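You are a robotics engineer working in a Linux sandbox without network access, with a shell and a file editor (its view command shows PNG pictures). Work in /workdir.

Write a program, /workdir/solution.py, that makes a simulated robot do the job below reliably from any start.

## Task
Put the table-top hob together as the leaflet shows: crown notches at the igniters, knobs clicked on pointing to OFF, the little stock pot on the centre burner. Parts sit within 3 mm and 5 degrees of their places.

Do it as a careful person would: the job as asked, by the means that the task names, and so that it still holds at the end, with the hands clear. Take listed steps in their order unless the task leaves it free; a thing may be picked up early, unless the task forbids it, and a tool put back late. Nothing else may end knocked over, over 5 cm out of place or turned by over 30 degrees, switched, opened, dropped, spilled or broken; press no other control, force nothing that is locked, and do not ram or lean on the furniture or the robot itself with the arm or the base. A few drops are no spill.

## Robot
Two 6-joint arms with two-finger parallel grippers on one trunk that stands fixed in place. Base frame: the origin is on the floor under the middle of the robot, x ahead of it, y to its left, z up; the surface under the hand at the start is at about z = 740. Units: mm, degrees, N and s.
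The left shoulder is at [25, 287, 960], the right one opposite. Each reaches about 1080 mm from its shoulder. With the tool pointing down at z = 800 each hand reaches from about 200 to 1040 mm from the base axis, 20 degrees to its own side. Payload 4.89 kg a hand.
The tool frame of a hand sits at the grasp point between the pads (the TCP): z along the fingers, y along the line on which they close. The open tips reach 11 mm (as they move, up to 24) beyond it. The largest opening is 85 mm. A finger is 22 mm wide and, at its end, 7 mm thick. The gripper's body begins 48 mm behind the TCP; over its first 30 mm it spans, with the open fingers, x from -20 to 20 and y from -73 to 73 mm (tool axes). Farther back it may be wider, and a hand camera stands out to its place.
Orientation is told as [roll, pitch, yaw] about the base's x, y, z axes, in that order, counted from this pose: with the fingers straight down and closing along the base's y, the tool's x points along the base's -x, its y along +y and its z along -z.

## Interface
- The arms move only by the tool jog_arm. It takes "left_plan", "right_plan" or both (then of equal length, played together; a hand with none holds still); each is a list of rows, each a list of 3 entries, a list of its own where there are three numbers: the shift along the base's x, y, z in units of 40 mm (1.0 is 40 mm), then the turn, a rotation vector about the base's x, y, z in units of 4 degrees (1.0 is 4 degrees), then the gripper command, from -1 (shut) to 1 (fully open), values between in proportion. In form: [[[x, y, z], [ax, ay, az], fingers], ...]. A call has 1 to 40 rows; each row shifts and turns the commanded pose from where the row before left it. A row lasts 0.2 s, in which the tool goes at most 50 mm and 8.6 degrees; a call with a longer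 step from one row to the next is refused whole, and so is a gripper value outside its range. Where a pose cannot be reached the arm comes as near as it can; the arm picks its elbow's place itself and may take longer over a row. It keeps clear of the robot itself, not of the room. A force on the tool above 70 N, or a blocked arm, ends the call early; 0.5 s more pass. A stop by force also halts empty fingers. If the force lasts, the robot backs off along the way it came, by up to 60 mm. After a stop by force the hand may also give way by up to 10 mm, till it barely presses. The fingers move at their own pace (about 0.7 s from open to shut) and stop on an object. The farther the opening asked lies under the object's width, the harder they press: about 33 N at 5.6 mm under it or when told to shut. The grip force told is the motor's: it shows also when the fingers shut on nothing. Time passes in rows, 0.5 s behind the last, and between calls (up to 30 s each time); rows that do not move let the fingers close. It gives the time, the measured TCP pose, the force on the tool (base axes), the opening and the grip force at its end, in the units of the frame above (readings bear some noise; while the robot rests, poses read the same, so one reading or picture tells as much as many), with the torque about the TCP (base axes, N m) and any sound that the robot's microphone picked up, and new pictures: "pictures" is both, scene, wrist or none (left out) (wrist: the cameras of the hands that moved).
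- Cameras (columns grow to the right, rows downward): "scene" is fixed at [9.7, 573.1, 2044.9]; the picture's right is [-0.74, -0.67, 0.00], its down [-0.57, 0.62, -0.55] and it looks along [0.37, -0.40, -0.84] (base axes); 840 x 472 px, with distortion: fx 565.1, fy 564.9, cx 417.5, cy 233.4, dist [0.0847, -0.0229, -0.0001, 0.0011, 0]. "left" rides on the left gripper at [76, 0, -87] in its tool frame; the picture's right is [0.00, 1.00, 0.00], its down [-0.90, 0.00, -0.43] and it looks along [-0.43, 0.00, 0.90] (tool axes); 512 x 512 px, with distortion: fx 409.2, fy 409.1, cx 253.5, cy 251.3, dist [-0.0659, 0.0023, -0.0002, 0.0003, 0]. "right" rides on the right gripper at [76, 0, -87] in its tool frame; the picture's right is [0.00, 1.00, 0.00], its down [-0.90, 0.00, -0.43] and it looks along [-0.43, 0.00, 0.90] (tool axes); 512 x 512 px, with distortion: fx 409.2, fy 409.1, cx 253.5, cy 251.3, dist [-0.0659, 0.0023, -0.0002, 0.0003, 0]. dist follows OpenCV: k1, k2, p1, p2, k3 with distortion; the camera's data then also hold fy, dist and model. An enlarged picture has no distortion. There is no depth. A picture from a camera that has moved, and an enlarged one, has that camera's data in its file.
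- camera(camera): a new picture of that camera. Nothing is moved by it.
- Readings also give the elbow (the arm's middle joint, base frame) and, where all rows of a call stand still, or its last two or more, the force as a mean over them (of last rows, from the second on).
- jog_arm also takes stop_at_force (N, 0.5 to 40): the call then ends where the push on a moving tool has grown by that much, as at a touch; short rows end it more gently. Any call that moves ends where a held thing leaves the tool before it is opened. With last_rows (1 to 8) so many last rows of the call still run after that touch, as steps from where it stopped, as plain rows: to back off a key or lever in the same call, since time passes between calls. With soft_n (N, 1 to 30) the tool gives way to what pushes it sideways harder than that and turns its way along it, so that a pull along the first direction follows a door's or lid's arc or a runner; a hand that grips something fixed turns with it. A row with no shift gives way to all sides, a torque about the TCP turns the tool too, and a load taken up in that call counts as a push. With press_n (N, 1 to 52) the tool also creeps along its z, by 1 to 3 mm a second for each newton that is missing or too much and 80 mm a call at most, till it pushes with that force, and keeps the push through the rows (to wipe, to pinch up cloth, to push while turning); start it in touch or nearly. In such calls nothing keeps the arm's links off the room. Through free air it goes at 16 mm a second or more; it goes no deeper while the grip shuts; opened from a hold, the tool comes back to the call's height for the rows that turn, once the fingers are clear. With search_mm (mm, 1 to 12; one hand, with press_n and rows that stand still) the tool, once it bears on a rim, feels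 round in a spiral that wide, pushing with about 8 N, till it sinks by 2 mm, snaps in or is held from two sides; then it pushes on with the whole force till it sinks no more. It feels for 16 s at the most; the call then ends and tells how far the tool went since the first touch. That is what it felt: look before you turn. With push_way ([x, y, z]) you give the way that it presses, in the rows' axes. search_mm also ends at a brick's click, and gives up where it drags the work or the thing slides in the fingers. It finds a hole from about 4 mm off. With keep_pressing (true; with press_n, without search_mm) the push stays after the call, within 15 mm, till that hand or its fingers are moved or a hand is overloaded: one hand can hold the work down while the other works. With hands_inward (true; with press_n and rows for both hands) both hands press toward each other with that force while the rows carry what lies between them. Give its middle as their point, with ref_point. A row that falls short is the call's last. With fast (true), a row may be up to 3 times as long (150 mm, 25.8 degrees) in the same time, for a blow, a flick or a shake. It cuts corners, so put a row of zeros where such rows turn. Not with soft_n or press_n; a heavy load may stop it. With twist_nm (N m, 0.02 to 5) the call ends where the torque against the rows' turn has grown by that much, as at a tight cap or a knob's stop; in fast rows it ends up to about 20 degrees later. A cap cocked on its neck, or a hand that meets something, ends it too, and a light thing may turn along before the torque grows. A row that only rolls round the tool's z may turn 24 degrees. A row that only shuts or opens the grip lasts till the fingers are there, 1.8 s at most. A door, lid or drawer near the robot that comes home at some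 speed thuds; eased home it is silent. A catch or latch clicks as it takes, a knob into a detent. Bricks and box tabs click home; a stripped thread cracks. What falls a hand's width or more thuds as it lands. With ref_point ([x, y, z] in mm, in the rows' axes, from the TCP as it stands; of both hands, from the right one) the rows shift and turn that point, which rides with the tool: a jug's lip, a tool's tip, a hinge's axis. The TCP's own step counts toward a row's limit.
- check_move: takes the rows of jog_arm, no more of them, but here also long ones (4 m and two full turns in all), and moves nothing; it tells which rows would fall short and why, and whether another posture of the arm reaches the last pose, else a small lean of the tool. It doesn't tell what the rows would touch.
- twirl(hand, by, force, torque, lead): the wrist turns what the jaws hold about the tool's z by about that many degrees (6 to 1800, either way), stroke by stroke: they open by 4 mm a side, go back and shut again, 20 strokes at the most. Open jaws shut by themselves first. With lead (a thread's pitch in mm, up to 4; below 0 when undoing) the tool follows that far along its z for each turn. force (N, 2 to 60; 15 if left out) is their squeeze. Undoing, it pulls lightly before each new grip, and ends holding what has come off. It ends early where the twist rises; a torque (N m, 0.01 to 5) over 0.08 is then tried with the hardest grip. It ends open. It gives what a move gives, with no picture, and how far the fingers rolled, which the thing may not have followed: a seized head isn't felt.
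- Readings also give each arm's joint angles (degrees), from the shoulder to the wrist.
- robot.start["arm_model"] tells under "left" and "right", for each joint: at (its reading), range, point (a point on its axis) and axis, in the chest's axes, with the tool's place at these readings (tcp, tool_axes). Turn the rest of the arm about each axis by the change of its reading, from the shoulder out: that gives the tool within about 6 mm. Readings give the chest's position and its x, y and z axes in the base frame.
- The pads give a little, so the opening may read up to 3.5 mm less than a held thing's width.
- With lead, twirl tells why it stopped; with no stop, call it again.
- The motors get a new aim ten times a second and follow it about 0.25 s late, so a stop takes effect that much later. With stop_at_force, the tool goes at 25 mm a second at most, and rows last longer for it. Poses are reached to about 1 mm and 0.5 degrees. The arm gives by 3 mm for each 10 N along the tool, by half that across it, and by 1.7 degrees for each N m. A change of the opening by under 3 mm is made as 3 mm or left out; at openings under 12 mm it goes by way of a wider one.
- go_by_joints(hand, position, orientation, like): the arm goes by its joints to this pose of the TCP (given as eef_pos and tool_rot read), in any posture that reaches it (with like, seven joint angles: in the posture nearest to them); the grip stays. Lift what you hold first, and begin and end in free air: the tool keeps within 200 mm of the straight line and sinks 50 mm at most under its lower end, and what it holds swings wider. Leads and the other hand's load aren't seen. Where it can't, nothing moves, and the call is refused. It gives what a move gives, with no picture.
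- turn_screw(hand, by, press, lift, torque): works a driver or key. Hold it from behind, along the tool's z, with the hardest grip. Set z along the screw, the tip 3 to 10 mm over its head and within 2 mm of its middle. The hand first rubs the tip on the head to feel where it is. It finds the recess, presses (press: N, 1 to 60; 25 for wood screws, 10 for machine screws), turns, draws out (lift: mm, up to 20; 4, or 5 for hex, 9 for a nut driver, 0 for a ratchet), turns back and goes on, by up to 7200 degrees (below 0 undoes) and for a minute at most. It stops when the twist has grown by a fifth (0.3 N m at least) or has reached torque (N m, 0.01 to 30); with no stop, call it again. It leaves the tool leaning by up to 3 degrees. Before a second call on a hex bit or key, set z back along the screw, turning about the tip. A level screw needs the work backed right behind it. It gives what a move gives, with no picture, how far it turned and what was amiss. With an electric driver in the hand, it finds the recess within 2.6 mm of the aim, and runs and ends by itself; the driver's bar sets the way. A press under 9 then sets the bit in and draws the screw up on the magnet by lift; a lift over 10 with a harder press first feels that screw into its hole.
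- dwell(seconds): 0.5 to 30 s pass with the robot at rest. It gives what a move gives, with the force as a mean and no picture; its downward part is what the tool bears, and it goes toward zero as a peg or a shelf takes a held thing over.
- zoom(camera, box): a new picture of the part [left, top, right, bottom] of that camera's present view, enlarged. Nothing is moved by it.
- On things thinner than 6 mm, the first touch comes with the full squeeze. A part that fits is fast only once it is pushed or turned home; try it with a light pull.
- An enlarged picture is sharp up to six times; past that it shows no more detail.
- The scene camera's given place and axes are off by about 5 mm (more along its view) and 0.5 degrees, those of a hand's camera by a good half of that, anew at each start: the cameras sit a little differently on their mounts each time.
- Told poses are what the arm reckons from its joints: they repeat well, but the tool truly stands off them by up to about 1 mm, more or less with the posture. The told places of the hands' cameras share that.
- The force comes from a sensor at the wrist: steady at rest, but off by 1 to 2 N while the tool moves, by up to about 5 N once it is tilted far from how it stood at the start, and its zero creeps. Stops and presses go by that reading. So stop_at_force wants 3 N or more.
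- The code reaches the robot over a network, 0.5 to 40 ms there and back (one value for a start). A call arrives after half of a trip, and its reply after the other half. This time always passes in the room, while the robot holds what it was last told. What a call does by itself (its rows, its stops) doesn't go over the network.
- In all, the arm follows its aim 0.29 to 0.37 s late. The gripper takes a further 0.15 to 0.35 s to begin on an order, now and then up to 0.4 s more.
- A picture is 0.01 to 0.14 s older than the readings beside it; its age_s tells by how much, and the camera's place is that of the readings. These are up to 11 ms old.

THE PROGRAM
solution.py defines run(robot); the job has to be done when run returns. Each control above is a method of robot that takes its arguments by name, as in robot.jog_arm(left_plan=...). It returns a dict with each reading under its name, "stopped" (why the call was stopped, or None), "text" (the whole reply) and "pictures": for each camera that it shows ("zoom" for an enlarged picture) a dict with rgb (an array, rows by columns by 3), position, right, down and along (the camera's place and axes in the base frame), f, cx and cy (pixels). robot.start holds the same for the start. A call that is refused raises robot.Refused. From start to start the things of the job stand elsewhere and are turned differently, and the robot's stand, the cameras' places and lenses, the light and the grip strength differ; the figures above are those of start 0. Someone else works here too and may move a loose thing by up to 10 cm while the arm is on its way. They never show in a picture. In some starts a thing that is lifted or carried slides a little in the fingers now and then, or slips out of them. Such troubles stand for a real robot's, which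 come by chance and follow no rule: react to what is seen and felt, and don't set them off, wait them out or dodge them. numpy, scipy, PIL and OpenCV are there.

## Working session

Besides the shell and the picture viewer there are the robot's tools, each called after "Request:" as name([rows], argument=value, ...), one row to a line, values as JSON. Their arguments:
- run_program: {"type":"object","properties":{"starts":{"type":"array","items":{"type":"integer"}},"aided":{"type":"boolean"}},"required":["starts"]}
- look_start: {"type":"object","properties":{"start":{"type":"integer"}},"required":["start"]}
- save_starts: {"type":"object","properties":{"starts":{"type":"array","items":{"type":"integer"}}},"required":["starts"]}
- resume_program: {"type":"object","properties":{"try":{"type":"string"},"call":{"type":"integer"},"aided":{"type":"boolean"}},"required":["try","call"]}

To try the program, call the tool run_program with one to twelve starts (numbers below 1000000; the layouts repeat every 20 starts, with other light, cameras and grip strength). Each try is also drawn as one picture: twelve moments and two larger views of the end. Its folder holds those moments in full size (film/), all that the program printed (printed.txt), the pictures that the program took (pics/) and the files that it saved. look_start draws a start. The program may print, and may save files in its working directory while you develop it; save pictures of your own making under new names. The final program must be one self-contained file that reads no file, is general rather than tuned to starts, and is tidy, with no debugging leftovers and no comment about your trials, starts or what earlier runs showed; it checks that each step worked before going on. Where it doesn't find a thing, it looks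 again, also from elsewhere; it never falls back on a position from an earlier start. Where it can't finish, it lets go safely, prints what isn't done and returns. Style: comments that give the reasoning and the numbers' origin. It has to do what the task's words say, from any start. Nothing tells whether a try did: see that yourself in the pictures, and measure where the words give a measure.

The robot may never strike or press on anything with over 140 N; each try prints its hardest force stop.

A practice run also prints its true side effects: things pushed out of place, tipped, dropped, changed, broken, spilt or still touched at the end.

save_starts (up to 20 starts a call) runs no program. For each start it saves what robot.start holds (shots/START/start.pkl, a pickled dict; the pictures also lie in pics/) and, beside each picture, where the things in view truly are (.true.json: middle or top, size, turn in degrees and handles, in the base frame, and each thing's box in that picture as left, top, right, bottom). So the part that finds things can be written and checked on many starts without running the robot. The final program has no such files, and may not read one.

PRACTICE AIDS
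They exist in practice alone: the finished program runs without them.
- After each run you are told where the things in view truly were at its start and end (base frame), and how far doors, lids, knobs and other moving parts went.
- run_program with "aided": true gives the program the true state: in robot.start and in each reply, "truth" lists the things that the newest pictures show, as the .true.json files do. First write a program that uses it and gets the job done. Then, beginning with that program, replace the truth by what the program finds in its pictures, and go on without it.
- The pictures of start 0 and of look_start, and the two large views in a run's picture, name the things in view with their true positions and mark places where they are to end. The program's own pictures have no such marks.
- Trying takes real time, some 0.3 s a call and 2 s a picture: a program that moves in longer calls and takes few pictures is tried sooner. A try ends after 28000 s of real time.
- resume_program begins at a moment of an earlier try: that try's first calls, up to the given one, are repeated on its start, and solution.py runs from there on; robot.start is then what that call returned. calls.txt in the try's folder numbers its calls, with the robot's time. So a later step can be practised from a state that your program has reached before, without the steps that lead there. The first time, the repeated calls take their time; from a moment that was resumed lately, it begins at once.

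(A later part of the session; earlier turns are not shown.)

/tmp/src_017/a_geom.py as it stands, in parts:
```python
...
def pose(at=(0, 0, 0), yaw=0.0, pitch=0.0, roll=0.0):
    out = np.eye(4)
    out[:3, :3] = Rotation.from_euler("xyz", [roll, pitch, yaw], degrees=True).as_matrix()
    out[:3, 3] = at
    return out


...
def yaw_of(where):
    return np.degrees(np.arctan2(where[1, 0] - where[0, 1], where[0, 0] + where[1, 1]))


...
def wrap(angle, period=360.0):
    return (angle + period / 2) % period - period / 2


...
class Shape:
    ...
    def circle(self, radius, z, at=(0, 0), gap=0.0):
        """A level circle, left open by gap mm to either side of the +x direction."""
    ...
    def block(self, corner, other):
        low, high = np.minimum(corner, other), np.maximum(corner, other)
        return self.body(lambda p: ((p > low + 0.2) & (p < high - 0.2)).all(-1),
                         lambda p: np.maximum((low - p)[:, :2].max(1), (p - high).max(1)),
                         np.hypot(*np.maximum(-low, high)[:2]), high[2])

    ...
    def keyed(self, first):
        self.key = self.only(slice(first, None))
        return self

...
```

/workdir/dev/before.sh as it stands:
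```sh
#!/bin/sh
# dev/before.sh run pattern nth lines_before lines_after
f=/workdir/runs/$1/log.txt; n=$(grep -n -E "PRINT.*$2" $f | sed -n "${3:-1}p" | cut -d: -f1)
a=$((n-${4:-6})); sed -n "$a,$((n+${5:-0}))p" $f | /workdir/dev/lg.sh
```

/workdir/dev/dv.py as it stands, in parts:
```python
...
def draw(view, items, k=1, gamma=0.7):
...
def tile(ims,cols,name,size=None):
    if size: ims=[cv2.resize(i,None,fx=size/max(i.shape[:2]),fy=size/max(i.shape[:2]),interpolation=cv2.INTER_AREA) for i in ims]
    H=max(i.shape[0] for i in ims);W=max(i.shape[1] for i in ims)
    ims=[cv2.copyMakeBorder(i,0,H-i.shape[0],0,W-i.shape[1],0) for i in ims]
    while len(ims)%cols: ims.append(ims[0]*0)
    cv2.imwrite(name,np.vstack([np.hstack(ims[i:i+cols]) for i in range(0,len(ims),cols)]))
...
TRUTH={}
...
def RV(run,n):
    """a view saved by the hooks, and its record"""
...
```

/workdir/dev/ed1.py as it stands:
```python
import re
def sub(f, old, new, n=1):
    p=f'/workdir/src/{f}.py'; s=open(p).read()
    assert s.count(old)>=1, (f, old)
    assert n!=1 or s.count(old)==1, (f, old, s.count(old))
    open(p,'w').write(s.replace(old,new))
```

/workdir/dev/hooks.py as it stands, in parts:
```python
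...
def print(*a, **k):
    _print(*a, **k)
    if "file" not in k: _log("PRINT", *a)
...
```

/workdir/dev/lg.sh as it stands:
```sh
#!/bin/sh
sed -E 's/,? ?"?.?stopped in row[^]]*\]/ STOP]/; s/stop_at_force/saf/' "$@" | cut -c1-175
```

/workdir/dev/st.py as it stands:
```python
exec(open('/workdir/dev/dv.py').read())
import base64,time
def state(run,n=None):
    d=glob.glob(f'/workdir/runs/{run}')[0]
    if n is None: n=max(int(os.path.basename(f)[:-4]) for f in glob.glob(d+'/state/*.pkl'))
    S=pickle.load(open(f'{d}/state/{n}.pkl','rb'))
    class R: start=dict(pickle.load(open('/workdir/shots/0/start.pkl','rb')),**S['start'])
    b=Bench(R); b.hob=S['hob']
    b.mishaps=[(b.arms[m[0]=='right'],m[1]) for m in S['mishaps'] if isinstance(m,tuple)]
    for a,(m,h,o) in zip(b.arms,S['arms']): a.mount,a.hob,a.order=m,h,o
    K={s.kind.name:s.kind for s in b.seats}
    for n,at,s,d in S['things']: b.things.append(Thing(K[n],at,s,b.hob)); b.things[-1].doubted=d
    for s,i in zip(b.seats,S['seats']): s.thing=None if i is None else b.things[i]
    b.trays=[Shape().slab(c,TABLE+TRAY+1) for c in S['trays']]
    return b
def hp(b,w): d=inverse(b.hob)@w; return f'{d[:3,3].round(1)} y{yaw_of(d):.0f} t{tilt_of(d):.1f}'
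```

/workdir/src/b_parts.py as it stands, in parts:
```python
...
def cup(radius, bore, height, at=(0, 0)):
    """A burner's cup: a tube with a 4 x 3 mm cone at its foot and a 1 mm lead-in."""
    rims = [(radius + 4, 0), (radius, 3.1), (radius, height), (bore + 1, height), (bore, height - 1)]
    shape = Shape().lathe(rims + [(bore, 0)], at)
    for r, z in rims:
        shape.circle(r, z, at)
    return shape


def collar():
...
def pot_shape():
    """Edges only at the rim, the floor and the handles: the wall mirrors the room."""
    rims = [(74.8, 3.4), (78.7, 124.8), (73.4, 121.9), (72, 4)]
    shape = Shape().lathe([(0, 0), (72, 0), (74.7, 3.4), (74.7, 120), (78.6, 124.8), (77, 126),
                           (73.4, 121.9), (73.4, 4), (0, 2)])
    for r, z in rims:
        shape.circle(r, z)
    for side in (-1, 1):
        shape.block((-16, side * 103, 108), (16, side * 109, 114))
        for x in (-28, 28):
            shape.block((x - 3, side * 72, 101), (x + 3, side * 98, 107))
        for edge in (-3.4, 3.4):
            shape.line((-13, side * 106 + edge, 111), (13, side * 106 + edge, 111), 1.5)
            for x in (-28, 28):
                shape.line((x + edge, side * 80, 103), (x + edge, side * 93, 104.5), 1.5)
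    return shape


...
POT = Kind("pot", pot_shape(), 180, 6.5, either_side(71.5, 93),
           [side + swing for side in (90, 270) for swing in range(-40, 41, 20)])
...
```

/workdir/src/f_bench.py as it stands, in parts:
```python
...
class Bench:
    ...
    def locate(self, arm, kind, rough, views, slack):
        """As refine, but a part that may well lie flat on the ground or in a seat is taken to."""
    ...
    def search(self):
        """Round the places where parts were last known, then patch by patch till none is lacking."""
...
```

```bash
cd /workdir; sh dev/before.sh 021_start16 "doesn't sink" 1 26 1 | cut -c1-260; echo; sh dev/before.sh 021_start16 "doesn't sink" 2 28 1 | cut -c1-260
```

```text
[231 306s] RESULT medium crown [ 0.06 -0.2  -0.15] y0.2 t0.1 s0.83 None
[231 306s] PLAN small crown -> small crown right [  22.55 -427.07  -54.13] y69.8 t0.1 grip [ 0.    0.   33.47] y-30.0 t0.0 turn 0 merit 16.1 cpu 0.7
[233 312s]   fit take [233] [  22.73 -426.35  -54.58] y70.4 t0.3 d [ 0.73  0.08 -0.45] [-0.1 -0.2  0.5] s0.77
[234 316s]   jog right 13 {'saf': 6} [  22.56 -426.24   -6.71] y40.4 t0.1 F [0.1, 0.5, 0.2] w 54.5 []
[235 318s]   jog right 7 {'saf': 6} [  22.68 -426.32  -21.11] y40.4 t0.1 F [0.2, 0.7, -0.2] w 54.5 []
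[236 320s]   jog right 2 {} [  22.78 -426.32  -21.01] y40.4 t0.4 F [-0.6, 0.3, 2.5] w 42.5 []
[238 322s]   fit <genexpr> [238] [  22.32 -426.73  -25.26] y70.4 t0.3 d [-0.4  -0.48  0.12] [ 0. -0.  0.] s0.63
[238 322s]   fit <genexpr> [238] [  22.17 -426.88  -25.06] y70.4 t0.4 d [-0.59 -0.39  0.32] [0.2 0.7 0. ] s0.64
[238 322s]   held [ -0.27  -0.38 -33.44] y30.0 t0.4 moved [-0.11 -0.61  0.12] [-0. -0.  0.]
[238 322s]   route [array([  22., -427.,  -25.]), array([  80., -299.,  -25.]), array([ 80., 152., -25.]), array([ 25., 152.,  32.])]
[240 332s]   jog right 2 {'saf': 10} [ 25.18 153.27  65.5 ] y-29.9 t0.6 F [0.3, 0.1, -1.7] w 42.5 []
[241 332s]   fit <genexpr> [241] [ 24.97 152.64  31.92] y0.1 t0.3 d [ 0.53 -0.34 -0.13] [-0.  0.  0.] s0.68
[241 332s]   fit <genexpr> [241] [ 24.95 152.61  31.92] y0.1 t0.4 d [-1.21  0.64  1.87] [-0.1  0.2 -0. ] s0.68
[241 332s]   held [  0.37  -0.41 -33.58] y30.0 t0.4 moved [ 0.64 -0.03 -0.13] [-0. -0.  0.]
[242 332s]   fit sight_seat [242] [ -0.33 167.38   4.03] y-0.0 t0.0 d [-0.33  0.38  0.03] [-0. -0. -0.] s0.86
[244 335s]   jog right 5 {'saf': 6} [  0.07 168.76  56.09] y-29.9 t0.3 F [0.0, 0.4, -1.5] w 42.5 []
[245 336s]   jog right 5 {'saf': 6} [ -0.52 168.16  49.29] y-30.4 t0.6 F [0.2, 0.2, -1.4] w 42.5 []
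[245 336s]   goal [ -0.29 168.09  37.6 ] y-30.0 t0.4 now off [-0.23  0.09 11.69] [-0.3 -0.1 -0.4]
[246 339s]   jog right 11 {'saf': 4} [ -0.22 168.37  43.09] y-29.9 t0.5 F [0.1, 0.2, 0.0] w 42.5 [ STOP]
[247 340s]   jog right 9 {'saf': 10, 'soft_n': 2} [ -0.42 168.27  42.69] y-29.9 t0.5 F [-0.2, -0.1, 0.8] w 42.5 [ STOP]
[248 346s]   jog right 3 {'press_n': 10, 'search_mm': 4, 'push_way': [0, 0, -1]} [ -0.51 166.37  42.19] y-29.5 t0.8 F [0.3, 1.7, 0.9] w 42.5 ['the right tool went since the fi
[248 346s]   SUNK small crown off [-0.23 -1.71  4.59] [ 1.1 -0.4  0.5]
[249 349s]   jog right 9 {'saf': 30} [ -0.94 166.04  70.79] y-29.4 t0.8 F [0.4, 0.2, -1.9] w 42.5 []
[249 349s]   route [array([ -1., 166.,  37.]), array([-145.,   83.,   28.])]
[251 355s]   jog right 13 {'saf': 4} [-144.71   83.9    37.66] y-29.9 t0.2 F [0.1, 0.2, 0.5] w 42.5 [ STOP]
[252 356s]   jog right 2 {} [-144.71   83.9    37.66] y-29.9 t0.2 F [0.2, 0.4, -0.1] w 49.2 []
[254 360s] PRINT small crown: it doesn't sink into its seat
[254 360s] SURVEY [-145.   83.   14.] (150.0, 420, (0, 15, 30, 45))

[480 825s]   FOUND bezel [-135.32 -292.99  -53.98] y-0.0 t0.1 s0.61
[480 825s] PLAN middle bezel -> middle bezel left [ -64.45 -311.27  -53.99] y0.1 t0.1 grip [ 0.   0.  22.9] y-60.0 t0.0 turn 0 merit 16.4 cpu 1.7
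[483 841s]   jog left 12 {'saf': 10} [ -64.61 -311.19   28.65] y-60.0 t0.3 F [-0.4, 0.4, 0.5] w 55.9 []
[484 841s]   fit take [484] [ -64.41 -310.75  -53.86] y0.1 t0.2 d [0.03 0.52 0.12] [ 0.2  0.1 -0. ] s0.68
[485 845s]   jog left 13 {'saf': 6} [ -64.07 -311.04  -16.65] y-60.0 t0.5 F [-0.7, 0.7, 0.7] w 55.9 []
[486 847s]   jog left 7 {'saf': 6} [ -64.36 -311.02  -31.55] y-60.0 t0.2 F [0.3, 0.7, 0.7] w 56.4 []
[487 849s]   jog left 2 {} [ -64.36 -311.02  -31.65] y-60.0 t0.2 F [0.4, 0.7, 0.9] w 44.4 []
[489 851s]   fit <genexpr> [489] [ -64.68 -310.75  -22.4 ] y0.1 t0.2 d [-0.24  0.04  0.76] [-0.  0. -0.] s0.68
[489 851s]   fit <genexpr> [489] [ -64.66 -310.81  -22.48] y0.1 t0.2 d [-0.22 -0.02 -0.32] [-0.2  0.1  0. ] s0.70
[489 851s]   held [ -0.4   -0.17 -21.45] y60.1 t0.2 moved [-0.15 -0.19  0.76] [ 0. -0.  0.]
[489 851s]   route [array([ -65., -311.,  -22.]), array([-137., -292.,  -22.]), array([-137.,  -10.,  -22.]), array([-140.,  -10.,   40.])]
[491 860s]   jog left 7 {'saf': 10} [-139.61   -9.83   61.45] y-60.0 t0.3 F [0.5, 0.3, 0.1] w 44.4 []
[492 860s]   fit <genexpr> [492] [-140.25   -9.64   39.95] y0.1 t0.5 d [-0.19  0.01 -0.05] [-0.  0. -0.] s0.76
[492 860s]   fit <genexpr> [492] [-140.11   -9.89   39.6 ] y0.1 t0.5 d [-0.06 -0.24 -0.4 ] [-0.4 -0.3 -0. ] s0.75
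[492 860s]   held [ -0.5   -0.33 -21.51] y60.1 t0.2 moved [-0.1  -0.16 -0.05] [-0. -0.  0.]
[493 860s]   fit sight_seat [493] [-145.06   -0.41    0.26] y0.2 t0.1 d [ 0.06 -0.18 -0.03] [-0. -0. -0.] s0.73
[495 864s]   jog left 8 {'saf': 10} [-144.31   -1.02   49.96] y-60.0 t0.3 F [-0.8, 1.2, 0.2] w 44.4 []
[496 865s]   jog left 5 {'saf': 6} [-145.21   -0.21   40.96] y-60.0 t0.4 F [-0.9, 1.0, -0.1] w 44.4 []
[497 867s]   jog left 5 {'saf': 6} [-143.9    -1.3    34.06] y-60.0 t0.3 F [-0.9, 1.2, 1.0] w 44.4 []
[497 867s]   goal [-144.55   -0.64   21.77] y-60.0 t0.1 now off [ 0.66 -0.65 12.29] [ 0.1  0.4 -0.1]
[498 868s]   jog left 11 {'saf': 4} [-144.     -0.7    33.46] y-60.0 t0.3 F [-0.1, 1.3, 0.2] w 44.4 [ STOP]
[499 870s]   jog left 13 {'saf': 10, 'soft_n': 2} [-144.29   -0.59   25.16] y-60.0 t0.1 F [-0.7, 2.4, 2.1] w 44.4 [ STOP]
[500 875s]   jog left 3 {'press_n': 10, 'search_mm': 4, 'push_way': [0, 0, -1]} [-144.19    0.71   24.66] y-60.7 t0.6 F [-1.1, 0.7, 0.9] w 44.4 ['the left tool went since the 
[500 875s]   SUNK middle bezel off [0.36 1.35 2.89] [-0.4  0.4 -0.8]
[501 878s]   jog left 9 {'saf': 30} [-144.32    0.48   52.36] y-60.7 t0.6 F [-0.9, 0.8, 0.1] w 44.4 []
[501 878s]   route [array([-145.,    1.,   31.]), array([-146.,    1.,   30.]), array([-146.,   84.,   30.]), array([-146.,   84.,   30.])]
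[503 885s]   jog left 13 {'saf': 4} [-145.3    83.61   25.06] y-59.7 t0.1 F [-0.9, -0.1, 1.2] w 44.4 [ STOP]
[504 886s]   jog left 2 {} [-145.3    83.61   25.06] y-59.7 t0.1 F [-1.1, -0.1, 1.2] w 50.9 []
[506 891s] PRINT middle bezel: it doesn't sink into its seat
[506 891s] SURVEY [-146.   84.    8.] (150.0, 420, (0, 15, 30, 45))
```

```bash
cd /workdir; awk '/PRINT inner crown: the grip/{f=1} f{print} /PLAN inner crown/{if(f)exit}' runs/021_start17/log.txt | grep -E "SURVEY|FOUND|refine|PLAN|hitch" | cut -c1-170 | head -90; sh dev/before.sh 021_start17 "right width" 1 12 0 | cut -c1-200
```

```text
[288 436s] SURVEY [119. 416. -42.] (150.0, 420, (0, 15, 30, 45))
[297 444s]   refine inner crown [291, 297] [114.04 350.55 -36.21] y0.0 t0.3 -> [115.28 350.4  -43.7 ] y-0.2 t2.5 s0.36
[297 444s]   refine inner crown [291, 297] [117.31 348.61 -55.84] y0.0 t0.3 -> [117.33 350.17 -52.79] y0.0 t0.3 s0.58
[298 444s]   refine inner crown [292, 298] [106.39 357.97  -6.22] y0.0 t0.3 -> [109.98 354.83  -9.36] y-0.0 t3.1 s0.13
[298 444s]   refine inner crown [292, 298] [116.66 352.56 -45.57] y0.0 t0.3 -> [117.35 350.15 -52.71] y-0.0 t0.4 s0.59
[299 444s]   refine inner crown [293, 299] [124.12 350.59 -51.15] y0.0 t0.3 -> [117.41 350.22 -52.78] y-0.0 t0.2 s0.58
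[299 444s]   refine inner crown [293, 299] [119.76 350.77 -49.22] y0.0 t0.3 -> [117.37 350.17 -52.72] y0.0 t0.3 s0.57
[300 444s]   refine knob [294, 300] [116.54 350.55 -36.19] y150.0 t0.3 -> [117.09 353.18 -42.95] y144.0 t7.6 s0.21
[300 444s]   refine knob [294, 300] [119.35 347.8  -63.65] y150.0 t0.3 -> [120.   350.61 -56.31] y127.4 t2.2 s0.18
[301 444s]   refine knob [295, 301] [106.39 355.47  -6.23] y90.0 t0.3 -> [111.41 359.95  -9.06] y41.5 t30.5 s0.10
[301 444s]   refine knob [295, 301] [116.75 351.75 -45.53] y90.0 t0.3 -> [116.85 352.88 -48.78] y41.9 t12.9 s0.29
[301 444s]   FOUND inner crown [117.41 350.3  -52.73] y-0.0 t0.3 s0.59
[301 444s] SURVEY [  0. 400. -54.] (220, 420, (0,))
[306 458s]   refine knob [304, 306] [117.49 350.   -51.19] y90.0 t0.3 -> [117.13 352.05 -48.93] y-143.0 t9.5 s0.22
[306 458s] SURVEY [250. 400. -54.] (220, 420, (0,))
[311 469s]   refine knob [309, 311] [114.99 349.99 -51.2 ] y60.0 t0.3 -> [114.   350.64 -54.1 ] y117.3 t18.2 s0.23
[311 469s] SURVEY [240. 100. -54.] (220, 420, (0,))
[316 481s]   refine knob [314, 316] [ 32.22 -22.66   1.4 ] y60.0 t0.3 -> [ 26.22 -20.31  -2.67] y64.4 t2.2 s0.16
[316 481s] SURVEY [ 260. -300.  -54.] (220, 420, (0,))
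[322 495s]   refine knob [320, 322] [  40.   -420.01  -53.62] y90.0 t0.3 -> [  38.67 -421.22  -51.46] y91.4 t22.1 s0.40
[322 495s] SURVEY [ -20. -430.  -54.] (220, 420, (0,))
[327 504s]   refine knob [325, 327] [  20.   -427.5   -53.74] y120.0 t0.3 -> [  21.26 -427.09  -53.03] y133.8 t9.1 s0.27
[327 504s] SURVEY [  0. 130.   9.] (220, 420, (0,))
[333 518s]   refine knob [331, 333] [-2.46  2.52  1.29] y150.0 t0.3 -> [-0.29 -1.14 -4.38] y102.2 t3.1 s0.23
[333 518s] SURVEY [   0. -130.    9.] (220, 420, (0,))
[339 535s]   refine knob [337, 339] [  17.82 -329.83  -53.49] y150.0 t0.3 -> [  23.91 -324.99  -48.75] y-49.5 t19.5 s0.16
[339 535s] SURVEY [  0. 650. -54.] (220, 420, (0,))
[345 551s]   refine knob [343, 345] [-137.47  775.01  -60.35] y120.0 t0.3 -> [-126.58  777.06  -63.77] y118.2 t29.1 s0.18
[345 551s] SURVEY [300. 650. -54.] (220, 420, (0,))
[350 561s]   refine knob [348, 350] [370.02 772.51 -57.8 ] y60.0 t0.3 -> [366.65 772.76 -52.57] y-86.2 t4.8 s0.05
[350 561s] SURVEY [ 300. -520.  -54.] (220, 420, (0,))
[356 574s]   refine knob [354, 356] [ 102.54 -542.49  -62.62] y90.0 t0.3 -> [ 109.31 -545.9   -71.04] y107.7 t6.9 s0.12
[356 574s] SURVEY [ -20. -600.  -54.] (220, 420, (0,))
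[361 584s]   refine knob [359, 361] [  22.49 -427.5   -53.72] y150.0 t0.3 -> [  21.86 -429.41  -50.51] y39.6 t3.6 s0.23
[361 584s] SURVEY [  0. 400. -54.] (220, 340, (0,))
[367 598s]   refine knob [365, 367] [119.99 350.   -51.18] y90.0 t0.3 -> [117.17 350.32 -48.9 ] y-149.7 t7.0 s0.27
[367 598s] SURVEY [250. 400. -54.] (220, 340, (0,))
[372 610s]   refine knob [370, 372] [114.99 349.99 -51.2 ] y90.0 t0.3 -> [118.24 352.71 -47.82] y-27.0 t12.5 s0.25
[372 610s] SURVEY [240. 100. -54.] (220, 340, (0,))
[374 617s] SURVEY [ 260. -300.  -54.] (220, 340, (0,))
[380 631s]   refine knob [378, 380] [  47.49 -317.51  -53.31] y150.0 t0.3 -> [  41.73 -319.57  -48.72] y35.4 t1.8 s0.17
[380 631s] SURVEY [ -20. -430.  -54.] (220, 340, (0,))
[385 640s]   refine knob [383, 385] [  22.5  -427.5   -53.72] y120.0 t0.3 -> [  19.43 -422.61  -48.33] y124.2 t21.9 s0.29
[385 640s] SURVEY [  0. 130.   9.] (220, 340, (0,))
[391 655s]   refine knob [389, 391] [-2.46  2.52  1.29] y90.0 t0.3 -> [-0.65 -0.14 -1.03] y134.4 t1.2 s0.26
[391 655s] SURVEY [   0. -130.    9.] (220, 340, (0,))
[397 672s]   refine knob [395, 397] [  15.32 -344.83  -53.54] y0.0 t0.3 -> [  21.54 -339.25  -52.46] y4.0 t1.0 s0.28
[397 672s] SURVEY [  0. 650. -54.] (220, 340, (0,))
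[403 687s]   refine knob [401, 403] [ 27.52 840.02 -59.35] y30.0 t0.3 -> [ 31.97 841.11 -56.32] y10.4 t7.8 s0.05
[403 687s] SURVEY [300. 650. -54.] (220, 340, (0,))
[408 696s]   refine knob [406, 408] [245.02 745.01 -58.5 ] y0.0 t0.3 -> [250.73 743.29 -54.19] y3.5 t0.9 s0.13
[408 696s] SURVEY [ 300. -520.  -54.] (220, 340, (0,))
[414 710s]   refine knob [412, 414] [ 112.54 -534.99  -62.55] y90.0 t0.3 -> [ 117.39 -535.43  -55.84] y116.2 t30.0 s0.17
[414 710s] SURVEY [ -20. -600.  -54.] (220, 340, (0,))
[419 720s]   refine knob [417, 419] [  19.99 -430.    -53.74] y150.0 t0.3 -> [  23.01 -428.72  -50.23] y-85.8 t7.3 s0.26
[419 720s] PLAN inner crown -> inner crown left [117.41 350.3  -52.73] y-0.0 t0.3 grip [ 0.    0.   33.74] y0.0 t0.0 turn 0 merit 19.3 cpu 1.9
[274 401s]   jog left 11 {'saf': 4} [28.76 29.22 41.72] y135.9 t0.5 F [0.3, 0.1, -3.7] w 16.7 [ STOP]
[274 401s]   SUNK big crown off [-0.06  0.04  0.49] [ 0.2 -0.   0.1]
[275 402s]   jog left 2 {} [28.86 29.22 41.72] y135.9 t0.5 F [0.1, 0.2, 0.3] w 22.3 []
[280 416s]   refine big crown [278, 280] [-0.78  0.58  4.92] y0.0 t0.4 -> [-0.28  0.3   4.35] y-0.1 t0.6 s0.71
[280 416s]   fit locate [278, 280] [-0.29  0.28  4.35] y-0.1 t0.3 d [-0.01 -0.02  0.11] [ 0.  0. -0.] s0.72
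[280 416s] RESULT big crown [ 0.13 -0.14  0.12] y-0.1 t0.4 s0.71 None
[280 416s] PLAN inner crown -> inner crown left [118.31 415.09 -51.92] y0.0 t0.3 grip [ 0.    0.   33.74] y15.0 t0.0 turn 0 merit 19.2 cpu 1.1
[282 423s]   fit take [282] [119.04 415.57 -51.65] y0.0 t0.2 d [0.74 0.48 0.26] [-0.1  0.5 -0. ] s0.46
[283 426s]   jog left 13 {'saf': 6} [118.88 415.85  -4.41] y15.3 t0.2 F [0.0, 0.0, 0.5] w 44.8 []
[284 428s]   jog left 7 {'saf': 6} [119.55 415.18 -17.21] y14.8 t0.5 F [0.1, 0.2, 0.3] w 44.8 []
[285 430s]   jog left 2 {} [119.55 415.18 -17.11] y14.8 t0.5 F [0.1, 0.1, -0.1] w 0.0 []
[286 431s]   jog left 2 {} [119.55 415.18 -17.11] y14.8 t0.5 F [0.2, -0.1, -0.1] w 5.9 []
[288 436s] PRINT inner crown: the grip isn't of the right width
```

```bash
cd /workdir; grep -E "FOUND knob|PLAN .*knob|cand knob.*c0.[6-9]" runs/021_start17/log.txt | cut -c1-170; grep -E "refine knob" runs/021_start17/log.txt | grep -E "s0.(3[3-9]|[4-9])" | cut -c1-170; grep -c SURVEY runs/021_*/log.txt; grep -h "search_mm" runs/021*/log.txt | cut -c1-420
```

```text
[39 85s]   cand knob [117.49 415.   -51.02] y120.0 t0.3 c0.68
[76 104s]   cand knob [117.48 414.99 -51.02] y0.0 t0.3 c0.69
[150 151s]   cand knob [-165.   -402.51  -54.6 ] y30.0 t0.3 c0.70
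[150 151s]   cand knob [  22.5  -430.    -53.73] y90.0 t0.3 c0.62
[150 151s]   cand knob [-194.96 -289.98  -63.45] y120.0 t0.3 c0.66
[167 156s]   FOUND knob [-166.04 -404.17  -55.39] y19.7 t0.3 s0.77
[167 156s]   FOUND knob [-189.35 -288.81  -58.94] y-61.1 t17.3 s0.54
[170 167s]   cand knob [-2.46  2.52  1.29] y150.0 t0.3 c0.64
[198 230s]   cand knob [  19.99 -427.5   -53.74] y150.0 t0.3 c0.61
[204 243s]   cand knob [119.99 415.   -51.01] y150.0 t0.3 c0.66
[209 255s]   cand knob [117.48 417.49 -51.01] y30.0 t0.3 c0.64
[222 282s]   cand knob [  22.5  -430.    -53.73] y90.0 t0.3 c0.61
[290 438s]   cand knob [116.54 350.55 -36.19] y150.0 t0.3 c0.65
[303 454s]   cand knob [117.49 350.   -51.19] y90.0 t0.3 c0.69
[308 463s]   cand knob [114.99 349.99 -51.2 ] y60.0 t0.3 c0.69
[358 578s]   cand knob [  22.49 -427.5   -53.72] y150.0 t0.3 c0.61
[364 593s]   cand knob [119.99 350.   -51.18] y90.0 t0.3 c0.64
[369 605s]   cand knob [114.99 349.99 -51.2 ] y90.0 t0.3 c0.66
[382 634s]   cand knob [  22.5  -427.5   -53.72] y120.0 t0.3 c0.60
[388 649s]   cand knob [-2.46  2.52  1.29] y90.0 t0.3 c0.62
[647 1243s]   cand knob [-169.95 -494.98  -63.87] y60.0 t0.3 c0.66
[650 1249s]   FOUND knob [-169.49 -490.37  -58.38] y-129.2 t18.5 s0.66
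[770 1529s] PLAN left knob -> left knob right [-189.35 -288.81  -58.94] y-61.1 t17.3 grip [ 0.   0.  43.8] y180.0 t0.0 turn 0 merit 18.7 cpu 0.4
[793 1589s] PLAN middle knob -> middle knob left [-166.04 -404.17  -55.39] y19.7 t0.3 grip [ 0.   0.  43.8] y180.0 t0.0 turn 0 merit 18.9 cpu 0.3
[817 1647s] PLAN right knob -> right knob right [-169.49 -490.37  -58.38] y-129.2 t18.5 grip [ 0.   0.  43.8] y180.0 t0.0 turn 0 merit 17.9 cpu 0.2
[165 156s]   refine knob [156, 165] [-165.   -402.51  -54.6 ] y30.0 t0.3 -> [-166.22 -404.11  -55.17] y19.9 t0.7 s0.77
[167 156s]   refine knob [158, 167] [-194.96 -289.98  -63.45] y120.0 t0.3 -> [-189.35 -288.81  -58.94] y-61.1 t17.3 s0.54
[322 495s]   refine knob [320, 322] [  40.   -420.01  -53.62] y90.0 t0.3 -> [  38.67 -421.22  -51.46] y91.4 t22.1 s0.40
[650 1249s]   refine knob [648, 650] [-169.95 -494.98  -63.87] y60.0 t0.3 -> [-169.49 -490.37  -58.38] y-129.2 t18.5 s0.66
[793 1589s]   refine knob [791, 793] [-144.24  167.1     7.7 ] y0.1 t0.0 -> [-145.4   166.97    8.8 ] y0.4 t0.3 s0.70
[817 1647s]   refine knob [815, 817] [-144.67   -0.08    7.94] y-0.3 t0.4 -> [-145.14    0.4     9.66] y-0.3 t0.3 s0.71
[840 1701s]   refine knob [838, 840] [-144.5  -166.99    7.76] y-0.1 t0.4 -> [-144.88 -166.89    9.08] y0.5 t0.7 s0.73
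runs/021_start10/log.txt:28
runs/021_start12/log.txt:18
runs/021_start13/log.txt:7
runs/021_start15/log.txt:13
runs/021_start16/log.txt:9
runs/021_start17/log.txt:51
runs/021_start18/log.txt:8
runs/021_start19/log.txt:6
runs/021_start4/log.txt:5
runs/021_start5/log.txt:8
runs/021_start7/log.txt:19
runs/021_start9/log.txt:10
[204 248s]   jog left 3 {'press_n': 10, 'search_mm': 4, 'push_way': [0, 0, -1]} [-1.31  0.76 47.19] y-13.5 t2.0 F [-0.1, -0.2, -0.6] w 32.9 ['the left tool went since the first touch: [-1.2, 0.0, -0.2]', 'stopped in row 3 (left hand): it sank and bears again, or is held from two sides; the commanded pose is now the measured one']
[248 346s]   jog right 3 {'press_n': 10, 'search_mm': 4, 'push_way': [0, 0, -1]} [ -0.51 166.37  42.19] y-29.5 t0.8 F [0.3, 1.7, 0.9] w 42.5 ['the right tool went since the first touch: [-0.3, -1.9, -0.4]', 'stopped in row 3 (right hand): it sank and bears again, or is held from two sides; the commanded pose is now the measured one']
[500 875s]   jog left 3 {'press_n': 10, 'search_mm': 4, 'push_way': [0, 0, -1]} [-144.19    0.71   24.66] y-60.7 t0.6 F [-1.1, 0.7, 0.9] w 44.4 ['the left tool went since the first touch: [0.0, 1.1, -0.5]', 'stopped in row 3 (left hand): it sank and bears again, or is held from two sides; the commanded pose is now the measured one']
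[214 284s]   jog left 3 {'press_n': 10, 'search_mm': 4, 'push_way': [0, 0, -1]} [-1.81  2.16 44.4 ] y-44.8 t0.6 F [1.0, 0.2, 0.5] w 32.7 ['the left tool went since the first touch: [-1.8, 1.0, -6.4]', 'stopped in row 3 (left hand): it sank and bears again, or is held from two sides; the commanded pose is now the measured one']
[344 586s]   jog right 3 {'press_n': 10, 'search_mm': 4, 'push_way': [0, 0, -1]} [ -0.52 164.66  39.22] y1.1 t2.3 F [0.7, 2.2, 0.9] w 47.7 ['the right tool went since the first touch: [-0.4, -2.3, -3.9]', 'stopped in row 3 (right hand): it sank and bears again, or is held from two sides; the commanded pose is now the measured one']
```

```bash
cd /workdir; sh dev/before.sh 021_start16 "doesn't sink" 1 0 40 | grep -E "PLAN|held|sight|goal|SUNK|RESULT|STOP|fit take|FOUND" | cut -c1-200; echo;  sh dev/before.sh 021_start16 "doesn't sink" 2 0 50 | grep -E "PLAN|held|sight|goal|SUNK|RESULT|STOP|fit take|FOUND" | cut -c1-200; grep -h RESULT runs/021*/log.txt | python3 -c "
import sys,re,collections,numpy as np
D=collections.defaultdict(list)
for l in sys.stdin:
    m=re.search(r'RESULT (.*?) \[(.*?)\] y(\S+) t(\S+) s(\S+)',l)
    n=m[1].split()[-1] if m[1].split()[-1] in('grate','bezel','knob') else m[1]
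    D[n].append([float(x) for x in m[2].split()]+[(float(m[3])+90)%180-90,float(m[4]),float(m[5])])
np.set_printoptions(precision=2,suppress=True)
for n,v in D.items(): v=np.array(v); print(f'{n:14s}',len(v),'mean',v.mean(0),'absmax',np.abs(v).max(0)[:5],'smin',v[:,5].min())
"
```

```text
[264 375s]   FOUND small crown [-145.08   82.78    0.04] y-0.1 t0.1 s0.83
[264 375s] PLAN small crown -> small crown left [-145.08   82.78    0.04] y-0.1 t0.1 grip [ 0.    0.   33.47] y-150.0 t0.0 turn 0 merit 18.8 cpu 1.0
[266 380s]   fit take [266] [-145.27   83.06    0.04] y-0.0 t0.3 d [-0.19  0.28  0.  ] [-0.  -0.2  0.1] s0.85
[271 390s]   held [ -0.15   0.53 -33.23] y149.7 t0.4 moved [-0.27  0.15  0.19] [-0. -0.  0.]
[273 392s]   held [ -0.02   1.01 -33.17] y149.8 t0.4 moved [0.13 0.48 0.06] [-0.  -0.   0.1]
[274 392s]   fit sight_seat [274] [ -0.77 167.19   4.28] y0.2 t0.1 d [-0.16 -0.01  0.29] [-0. -0. -0.] s0.84
[277 397s]   goal [ -1.1  167.84  37.45] y-149.6 t0.5 now off [ 0.29 -0.06 11.94] [-0.2  0.  -0. ]
[278 399s]   jog left 11 {'saf': 4} [ -0.71 168.08  37.99] y-149.6 t1.0 F [-0.7, 0.7, -0.2] w 42.5 [ STOP]
[278 399s]   SUNK small crown off [0.39 0.24 0.54] [ 0.5 -0.  -0. ]
[284 413s] RESULT small crown [0.4  0.19 0.92] y0.9 t0.2 s0.78 None
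[284 413s] PLAN ring cover -> ring cover left [ 23.99 370.26 -53.37] y0.1 t0.1 grip [10.35 38.64 29.85] y-15.0 t0.0 turn 0 merit 16.6 cpu 1.6
[286 419s]   fit take [286] [ 24.67 370.47 -53.69] y0.1 t0.2 d [ 0.68  0.21 -0.32] [-0.1  0.2  0. ] s0.75

[515 899s]   FOUND bezel [-145.93   83.14    0.16] y0.1 t0.1 s0.62
[515 899s] PLAN middle bezel -> middle bezel right [-145.93   83.14    0.16] y0.1 t0.1 grip [ 0.   0.  22.9] y45.0 t0.0 turn 0 merit 19.9 cpu 1.4
[518 913s]   fit take [518] [-146.38   83.2     0.6 ] y0.1 t0.2 d [-0.45  0.06  0.44] [-0.2  0.2 -0. ] s0.65
[523 922s]   held [ -0.08  -0.36 -22.95] y-45.4 t0.4 moved [-0.23 -0.21  0.31] [ 0. -0. -0.]
[526 927s]   held [ -0.24  -0.44 -23.05] y-45.4 t0.4 moved [-0.16 -0.08 -0.09] [0. 0. 0.]
[527 927s]   fit sight_seat [527] [-145.27   -0.08   -0.01] y-0.0 t0.0 d [-0.27 -0.08 -0.01] [-0. -0. -0.] s0.62
[531 934s]   goal [-145.58    0.45   23.03] y45.4 t0.4 now off [-0.11  0.07 12.03] [ 0.1 -0.1  0.1]
[532 936s]   jog right 11 {'saf': 4} [-145.89    0.41   23.76] y45.6 t0.5 F [0.0, 0.5, 0.6] w 46.1 [ STOP]
[532 936s]   SUNK middle bezel off [-0.31 -0.03  0.73] [ 0.1 -0.1  0.1]
[538 948s] RESULT middle bezel [0.21 0.46 0.03] y0.1 t0.1 s0.63 None
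[538 948s] PLAN right bezel -> right bezel left [-135.32 -292.99  -53.98] y-0.0 t0.1 grip [ 0.   0.  22.9] y-75.0 t0.0 turn 15 merit 16.4 cpu 1.1
[542 963s]   fit take [542] [-135.28 -292.13  -53.66] y-0.0 t0.2 d [0.04 0.86 0.32] [ 0.1  0.1 -0. ] s0.75
[547 972s]   held [ -0.27   0.2  -22.48] y74.8 t0.2 moved [-0.37  0.48  0.29] [0. 0. 0.]
big crown      12 mean [ 0.02  0.02 -0.08  0.08  0.14  0.8 ] absmax [0.91 0.69 0.56 0.5  0.4 ] smin 0.69
inner crown    12 mean [  0.12  -0.02   0.15 -12.48   0.14   0.67] absmax [ 0.73  0.46  0.84 45.1   0.4 ] smin 0.6
medium crown   12 mean [ 0.16 -0.02  0.01 -0.28  0.14  0.79] absmax [0.56 0.73 0.59 0.5  0.3 ] smin 0.64
small crown    12 mean [-0.05  0.25  0.25  0.1   0.14  0.76] absmax [0.68 1.2  0.92 0.9  0.3 ] smin 0.6
ring cover     12 mean [  0.2   -0.16  -0.3  -12.47   0.14   0.8 ] absmax [ 1.5  0.7  1.1 30.   0.4] smin 0.63
inner cover    12 mean [-0.06  0.08  0.   -6.29  0.14  0.74] absmax [ 1.29  1.25  0.74 15.2   0.4 ] smin 0.58
medium cover   12 mean [ 0.11  0.2  -0.24  3.77  0.14  0.83] absmax [ 0.91  0.87  0.66 15.2   0.3 ] smin 0.67
small cover    11 mean [-0.11  0.07 -0.1  17.88  0.12  0.83] absmax [ 0.68  1.75  0.79 44.9   0.3 ] smin 0.56
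grate          33 mean [ 0.16 -0.02  0.07 -0.    0.14  0.85] absmax [1.46 1.36 0.56 0.5  0.4 ] smin 0.79
bezel          30 mean [ 0.14  0.06 -0.04  6.54  0.15  0.59] absmax [ 0.62  0.53  0.77 45.3   0.4 ] smin 0.48
knob           30 mean [-0.15 -0.12  0.05  0.25  0.13  0.71] absmax [0.78 0.38 0.74 1.1  0.4 ] smin 0.57
pot            10 mean [ 0.22  0.36 -0.07  0.61  0.13  0.71] absmax [1.33 1.11 0.52 3.6  0.3 ] smin 0.67
```

```bash
cd /workdir; for s in 12 15 9; do awk '/PLAN pot/{f=1} f' runs/021_start$s/log.txt | sh dev/lg.sh | cut -c1-190; echo; done; grep -h "RESULT pot" runs/021*/log.txt
```

```text
[620 1194s] PLAN pot -> pot right [ 279.41 -426.95  -62.2 ] y169.4 t0.2 grip [ 69.97 -25.47 117.07] y-110.0 t7.0 turn -180 merit 19.0 cpu 0.3
[622 1200s]   fit take [622] [ 279.71 -427.12  -62.15] y169.5 t0.3 d [-0.33  0.11  0.06] [0.  0.2 0.1] s0.74
[623 1203s]   jog right 13 {'saf': 6} [ 214.19 -387.81   68.56] y59.7 t7.5 F [0.2, 0.2, 0.7] w 17.6 []
[624 1205s]   jog right 7 {'saf': 6} [ 214.73 -388.72   54.27] y59.3 t7.4 F [0.9, 0.1, 1.0] w 17.6 []
[625 1206s]   jog right 2 {} [ 214.73 -388.82   54.47] y59.2 t6.9 F [2.1, -1.0, 1.8] w 7.6 []
[627 1209s]   fit <genexpr> [627] [ 280.18 -426.45  -32.21] y169.6 t0.7 d [ 0.36 -1.39  0.32] [-0.1  0.  -0. ] s0.72
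[627 1209s]   fit <genexpr> [627] [ 280.28 -426.48  -32.35] y169.6 t0.7 d [ 0.6  -0.43  0.17] [-0.1  0.  -0. ] s0.74
[627 1209s]   held [   0.81  -60.18 -124.38] y111.2 t6.6 moved [1.18 0.78 0.41] [ 0.  -0.2  0.8]
[629 1218s]   fit <genexpr> [629] [-0.45  0.64 73.09] y-179.9 t0.1 d [-0.19 -0.03  0.22] [-0.1 -0.  -0. ] s0.87
[629 1218s]   fit <genexpr> [629] [-0.48  0.64 73.14] y-179.9 t0.1 d [-0.27  0.01 -0.73] [-0.1 -0.   0. ] s0.87
[629 1218s]   held [   0.91  -60.37 -124.18] y111.2 t6.6 moved [ 0.1  -0.19  0.2 ] [ 0.  -0.1 -0. ]
[631 1221s]   jog right 5 {'saf': 6} [-69.44  25.8  180.73] y68.9 t6.7 F [0.4, 0.0, -5.7] w 7.6 []
[632 1223s]   jog right 5 {'saf': 6} [-69.52  25.9  173.23] y68.9 t6.2 F [0.4, 0.0, -6.1] w 7.6 []
[632 1223s]   goal [-69.6   25.72 161.45] y68.8 t6.6 now off [ 0.12  0.17 11.78] [-0.1  0.5  0.1]
[633 1226s]   jog right 11 {'saf': 7} [-69.68  25.79 161.73] y68.5 t7.0 F [0.0, -0.6, -0.5] w 7.6 []
[633 1226s]   SUNK pot off [-0.08  0.07  0.28] [-0.  -0.4 -0.3]
[634 1228s]   jog right 2 {} [-69.58  25.79 161.83] y68.5 t6.9 F [0.6, -0.4, 0.5] w 13.2 []
[640 1246s]   refine pot [638, 640] [ 0.59 -0.39 45.79] y179.7 t0.4 -> [ 0.09  0.4  45.58] y-176.2 t0.1 s0.69
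[640 1246s]   fit locate [638, 640] [ 0.18  0.42 45.6 ] y-176.2 t0.2 d [-0.1  -0.01  0.28] [0. 0. 0.] s0.69
[640 1246s] RESULT pot [0.04 0.12 0.28] y-176.4 t0.1 s0.69 None
[641 1251s] PRINT The hob is put together.

[618 1170s] PLAN pot -> pot right [ 269.45 -415.95  -62.7 ] y1.8 t0.2 grip [-57.04  47.86 117.07] y50.0 t7.0 turn 0 merit 19.2 cpu 0.5
[620 1176s]   fit take [620] [ 269.73 -416.44  -62.48] y1.6 t0.2 d [ 0.27 -0.5   0.22] [-0.1 -0.  -0.2] s0.75
[621 1179s]   jog right 13 {'saf': 6} [ 209.95 -368.9    68.12] y51.6 t7.3 F [-1.5, 1.0, 0.2] w 18.0 []
[622 1181s]   jog right 7 {'saf': 6} [ 211.1  -369.59   54.23] y51.6 t7.3 F [-0.6, 0.5, -0.3] w 18.0 []
[623 1183s]   jog right 2 {} [ 211.2  -369.59   54.33] y51.7 t6.7 F [-0.1, 2.8, 0.6] w 6.8 []
[625 1185s]   fit <genexpr> [625] [ 266.67 -418.02  -31.85] y1.5 t0.5 d [-2.76 -0.65  0.45] [-0.1  0.5 -0. ] s0.62
[625 1185s]   fit <genexpr> [625] [ 267.   -418.34  -32.67] y1.5 t0.4 d [-0.68  1.48  1.61] [ 0.1  0.  -0. ] s0.76
[625 1185s]   held [  -2.84  -59.53 -125.  ] y-52.0 t6.6 moved [-2.31  1.28 -0.23] [ 0.1  0.2 -1.9]
[627 1194s]   fit <genexpr> [627] [ 1.38 -0.44 73.79] y-0.0 t0.2 d [-0.26  0.19  0.59] [ 0.   0.1 -0. ] s0.90
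[627 1194s]   fit <genexpr> [627] [ 1.36 -0.43 73.83] y-0.0 t0.2 d [-0.19  0.12 -0.35] [ 0.   0.1 -0. ] s0.90
[627 1194s]   held [  -2.85  -59.29 -124.37] y-51.9 t6.7 moved [-0.01  0.25  0.63] [0.1 0.  0. ]
[629 1198s]   jog right 5 {'saf': 6} [-56.37  47.2  180.45] y52.0 t6.8 F [-1.1, 0.2, -6.6] w 6.8 []
[630 1199s]   jog right 5 {'saf': 6} [-55.35  47.31 174.05] y52.0 t6.8 F [-1.4, 0.2, -7.0] w 6.8 []
[630 1199s]   goal [-55.86  47.56 161.66] y51.9 t6.7 now off [ 0.55 -0.24 12.39] [-0.2 -0.1  0. ]
[631 1202s]   jog right 11 {'saf': 7} [-56.01  47.62 161.85] y52.1 t6.9 F [-1.1, 0.5, -3.9] w 6.8 [ STOP]
[631 1202s]   SUNK pot off [-0.15  0.06  0.19] [-0.1 -0.3  0.1]
[632 1204s]   jog right 2 {} [-56.01  47.72 161.95] y52.1 t6.9 F [-1.1, 0.2, -0.1] w 12.4 []
[637 1218s]   refine pot [635, 637] [ 0.51  0.06 45.51] y0.1 t0.3 -> [ 0.19  0.3  44.96] y-0.1 t0.2 s0.75
[637 1218s]   fit locate [635, 637] [ 0.14  0.2  44.95] y-0.1 t0.2 d [-0.04 -0.1  -0.05] [ 0.  0. -0.] s0.75
[637 1218s] RESULT pot [ 0.14  0.2  -0.05] y-0.1 t0.2 s0.75 None
[638 1223s] PRINT The hob is put together.

[612 1114s] PLAN pot -> pot right [ 266.04 -407.44  -62.85] y-0.5 t0.1 grip [-57.04  47.86 117.07] y50.0 t7.0 turn 0 merit 19.2 cpu 0.6
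[614 1122s]   fit take [614] [ 265.96 -407.73  -62.53] y-0.6 t0.2 d [-0.08 -0.29  0.32] [-0.  -0.1 -0.1] s0.74
[615 1125s]   jog right 12 {'saf': 6} [ 207.8  -358.13   68.34] y49.5 t7.1 F [0.0, 0.0, 1.7] w 17.3 []
[616 1127s]   jog right 7 {'saf': 6} [ 209.43 -359.14   53.95] y49.5 t7.2 F [-0.6, 0.4, 1.8] w 17.3 []
[617 1129s]   jog right 2 {} [ 209.43 -359.24   54.15] y49.6 t6.7 F [0.3, -0.1, 2.5] w 7.2 []
[619 1131s]   fit <genexpr> [619] [ 264.9  -408.11  -32.15] y-2.2 t0.3 d [-0.53 -0.02  0.45] [ 0.1 -0.1 -1.4] s0.75
[619 1131s]   fit <genexpr> [619] [ 264.84 -408.11  -32.06] y-2.1 t0.3 d [ 0.14  0.68 -0.44] [ 0.1 -0.  -1.3] s0.76
[619 1131s]   held [  -1.63  -59.96 -124.09] y-50.6 t6.5 moved [-0.35  0.34  0.5 ] [-0.  -0.  -0.4]
[621 1140s]   fit <genexpr> [621] [ 0.9   0.63 73.01] y1.2 t0.5 d [-0.64 -0.04 -0.05] [-0.   0.1  1.2] s0.88
[621 1140s]   fit <genexpr> [621] [ 1.01  0.57 72.8 ] y1.4 t0.5 d [-0.62 -0.02  0.73] [-0.1  0.1  1.4] s0.89
[621 1140s]   held [  -2.06  -59.49 -124.09] y-50.8 t6.6 moved [-0.43  0.47  0.01] [ 0.1  0.1 -0.2]
[623 1143s]   jog right 5 {'saf': 6} [-55.34  47.17 180.41] y51.1 t6.2 F [-0.3, 0.2, -6.2] w 7.2 []
[624 1145s]   jog right 5 {'saf': 6} [-56.43  46.77 173.3 ] y51.1 t6.5 F [-0.1, -0.3, -5.3] w 7.2 []
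[624 1145s]   goal [-56.02  47.32 161.46] y50.8 t6.6 now off [-0.38 -0.55 11.84] [ 0.1 -0.   0.3]
[625 1148s]   jog right 11 {'saf': 7} [-56.6   48.16 161.1 ] y50.7 t7.3 F [-0.2, 0.8, -4.4] w 7.2 [ STOP]
[625 1148s]   SUNK pot off [-0.58  0.85 -0.36] [-0.5 -0.6 -0.1]
[626 1149s]   jog right 2 {} [-56.59  48.36 161.2 ] y50.7 t7.3 F [-0.6, 0.4, 0.7] w 12.7 []
[631 1161s]   refine pot [629, 631] [ 0.49 -0.23 45.6 ] y-0.1 t0.7 -> [ 0.11  0.84 45.2 ] y0.0 t0.2 s0.76
[631 1161s]   fit locate [629, 631] [ 0.25  0.56 45.17] y0.0 t0.1 d [ 0.13 -0.27  0.17] [0. 0. 0.] s0.76
[631 1161s] RESULT pot [0.25 0.56 0.17] y0.0 t0.1 s0.76 None
[632 1166s] PRINT The hob is put together.

[712 1407s] RESULT pot [ 0.84  0.43 -0.05] y0.6 t0.1 s0.71 None
[640 1246s] RESULT pot [0.04 0.12 0.28] y-176.4 t0.1 s0.69 None
[637 1218s] RESULT pot [ 0.14  0.2  -0.05] y-0.1 t0.2 s0.75 None
[668 1226s] RESULT pot [-0.1   0.26 -0.14] y179.7 t0.1 s0.72 None
[859 1747s] RESULT pot [-0.07 -0.75 -0.13] y0.3 t0.3 s0.67 None
[591 1133s] RESULT pot [-0.54  0.56 -0.52] y-180.0 t0.2 s0.75 None
[596 1153s] RESULT pot [1.33 0.47 0.13] y1.7 t0.1 s0.72 None
[607 1137s] RESULT pot [ 0.26  0.69 -0.1 ] y0.1 t0.0 s0.67 None
[669 1240s] RESULT pot [ 0.05  1.11 -0.31] y0.2 t0.1 s0.71 None
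[631 1161s] RESULT pot [0.25 0.56 0.17] y0.0 t0.1 s0.76 None
```

```bash
cd /workdir; python3 - <<'E'
exec(open('/workdir/dev/ed1.py').read())
sub('b_parts','''    for r, z in rims:
        shape.circle(r, z)
    for side in (-1, 1):
        shape.block((-16, side * 103''','''    for r, z in rims:
        shape.circle(r, z)
    first = len(shape.points)
    for side in (-1, 1):
        shape.block((-16, side * 103''')
sub('b_parts','''(x + edge, side * 93, 104.5), 1.5)
    return shape
''','''(x + edge, side * 93, 104.5), 1.5)
    return shape.keyed(first)
''')
E
cat > /tmp/a.py <<'E'
exec(open('/workdir/dev/st.py').read())
for run in sorted(glob.glob('/workdir/runs/021_*')):
    st=int(run.split('start')[1])%20; b=state(os.path.basename(run))
    for l in open(run+'/log.txt'):
        if 'PLAN' in l: break
        m=re.search(r'refine pot \[(\d+), (\d+)\] \[(.*?)\] y(\S+) t.*-> .* y(\S+) t\S+ s(\S+)',l)
        if not m or float(m[6])<.45: continue
        V=[RV(run,int(n)) for n in m.group(1,2)]
        r=b.hob@pose([float(x) for x in m[3].split()],float(m[4])); r=pose(r[:3,3],yaw_of(r))
        w,s=b.locate(b.arms[V[0].r['side']=='right'],POT,r,V,7)
        y=[y for n,c,y in TRUTH[st] if n=='pot'][0]
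        print(st,m.group(1,2),'rough',round(wrap(yaw_of(r)-y,180),1),'old',round(wrap(float(m[5])+yaw_of(b.hob)-y,180),1),'new',round(wrap(yaw_of(w)-y,180),1),round(s,2))
        if st==12: tile([draw(v,[(POT.shape,w)],1) for v in V],2,'/tmp/a.png',700)
E
python3 /tmp/a.py
```

```text
10 ('136', '148') rough -1.0 old 0.0 new 0.1 0.68
12 ('129', '140') rough -5.0 old -3.6 new 0.6 0.75
13 ('120', '128') rough 2.0 old 0.0 new -0.1 0.69
15 ('131', '142') rough -2.0 old -0.3 new -0.2 0.68
16 ('133', '146') rough -1.0 old 0.0 new 0.0 0.7
17 ('135', '148') rough -0.0 old 0.1 new 0.0 0.6
18 ('133', '146') rough -2.0 old -0.3 new -0.2 0.71
19 ('129', '140') rough -1.0 old -0.6 new -0.5 0.69
4 ('134', '146') rough -1.0 old -0.5 new -0.4 0.76
5 ('132', '144') rough 3.0 old 0.5 new 0.4 0.67
7 ('136', '148') rough 0.0 old -0.1 new -0.1 0.7
9 ('136', '150') rough 5.0 old 0.6 new 0.5 0.72
```

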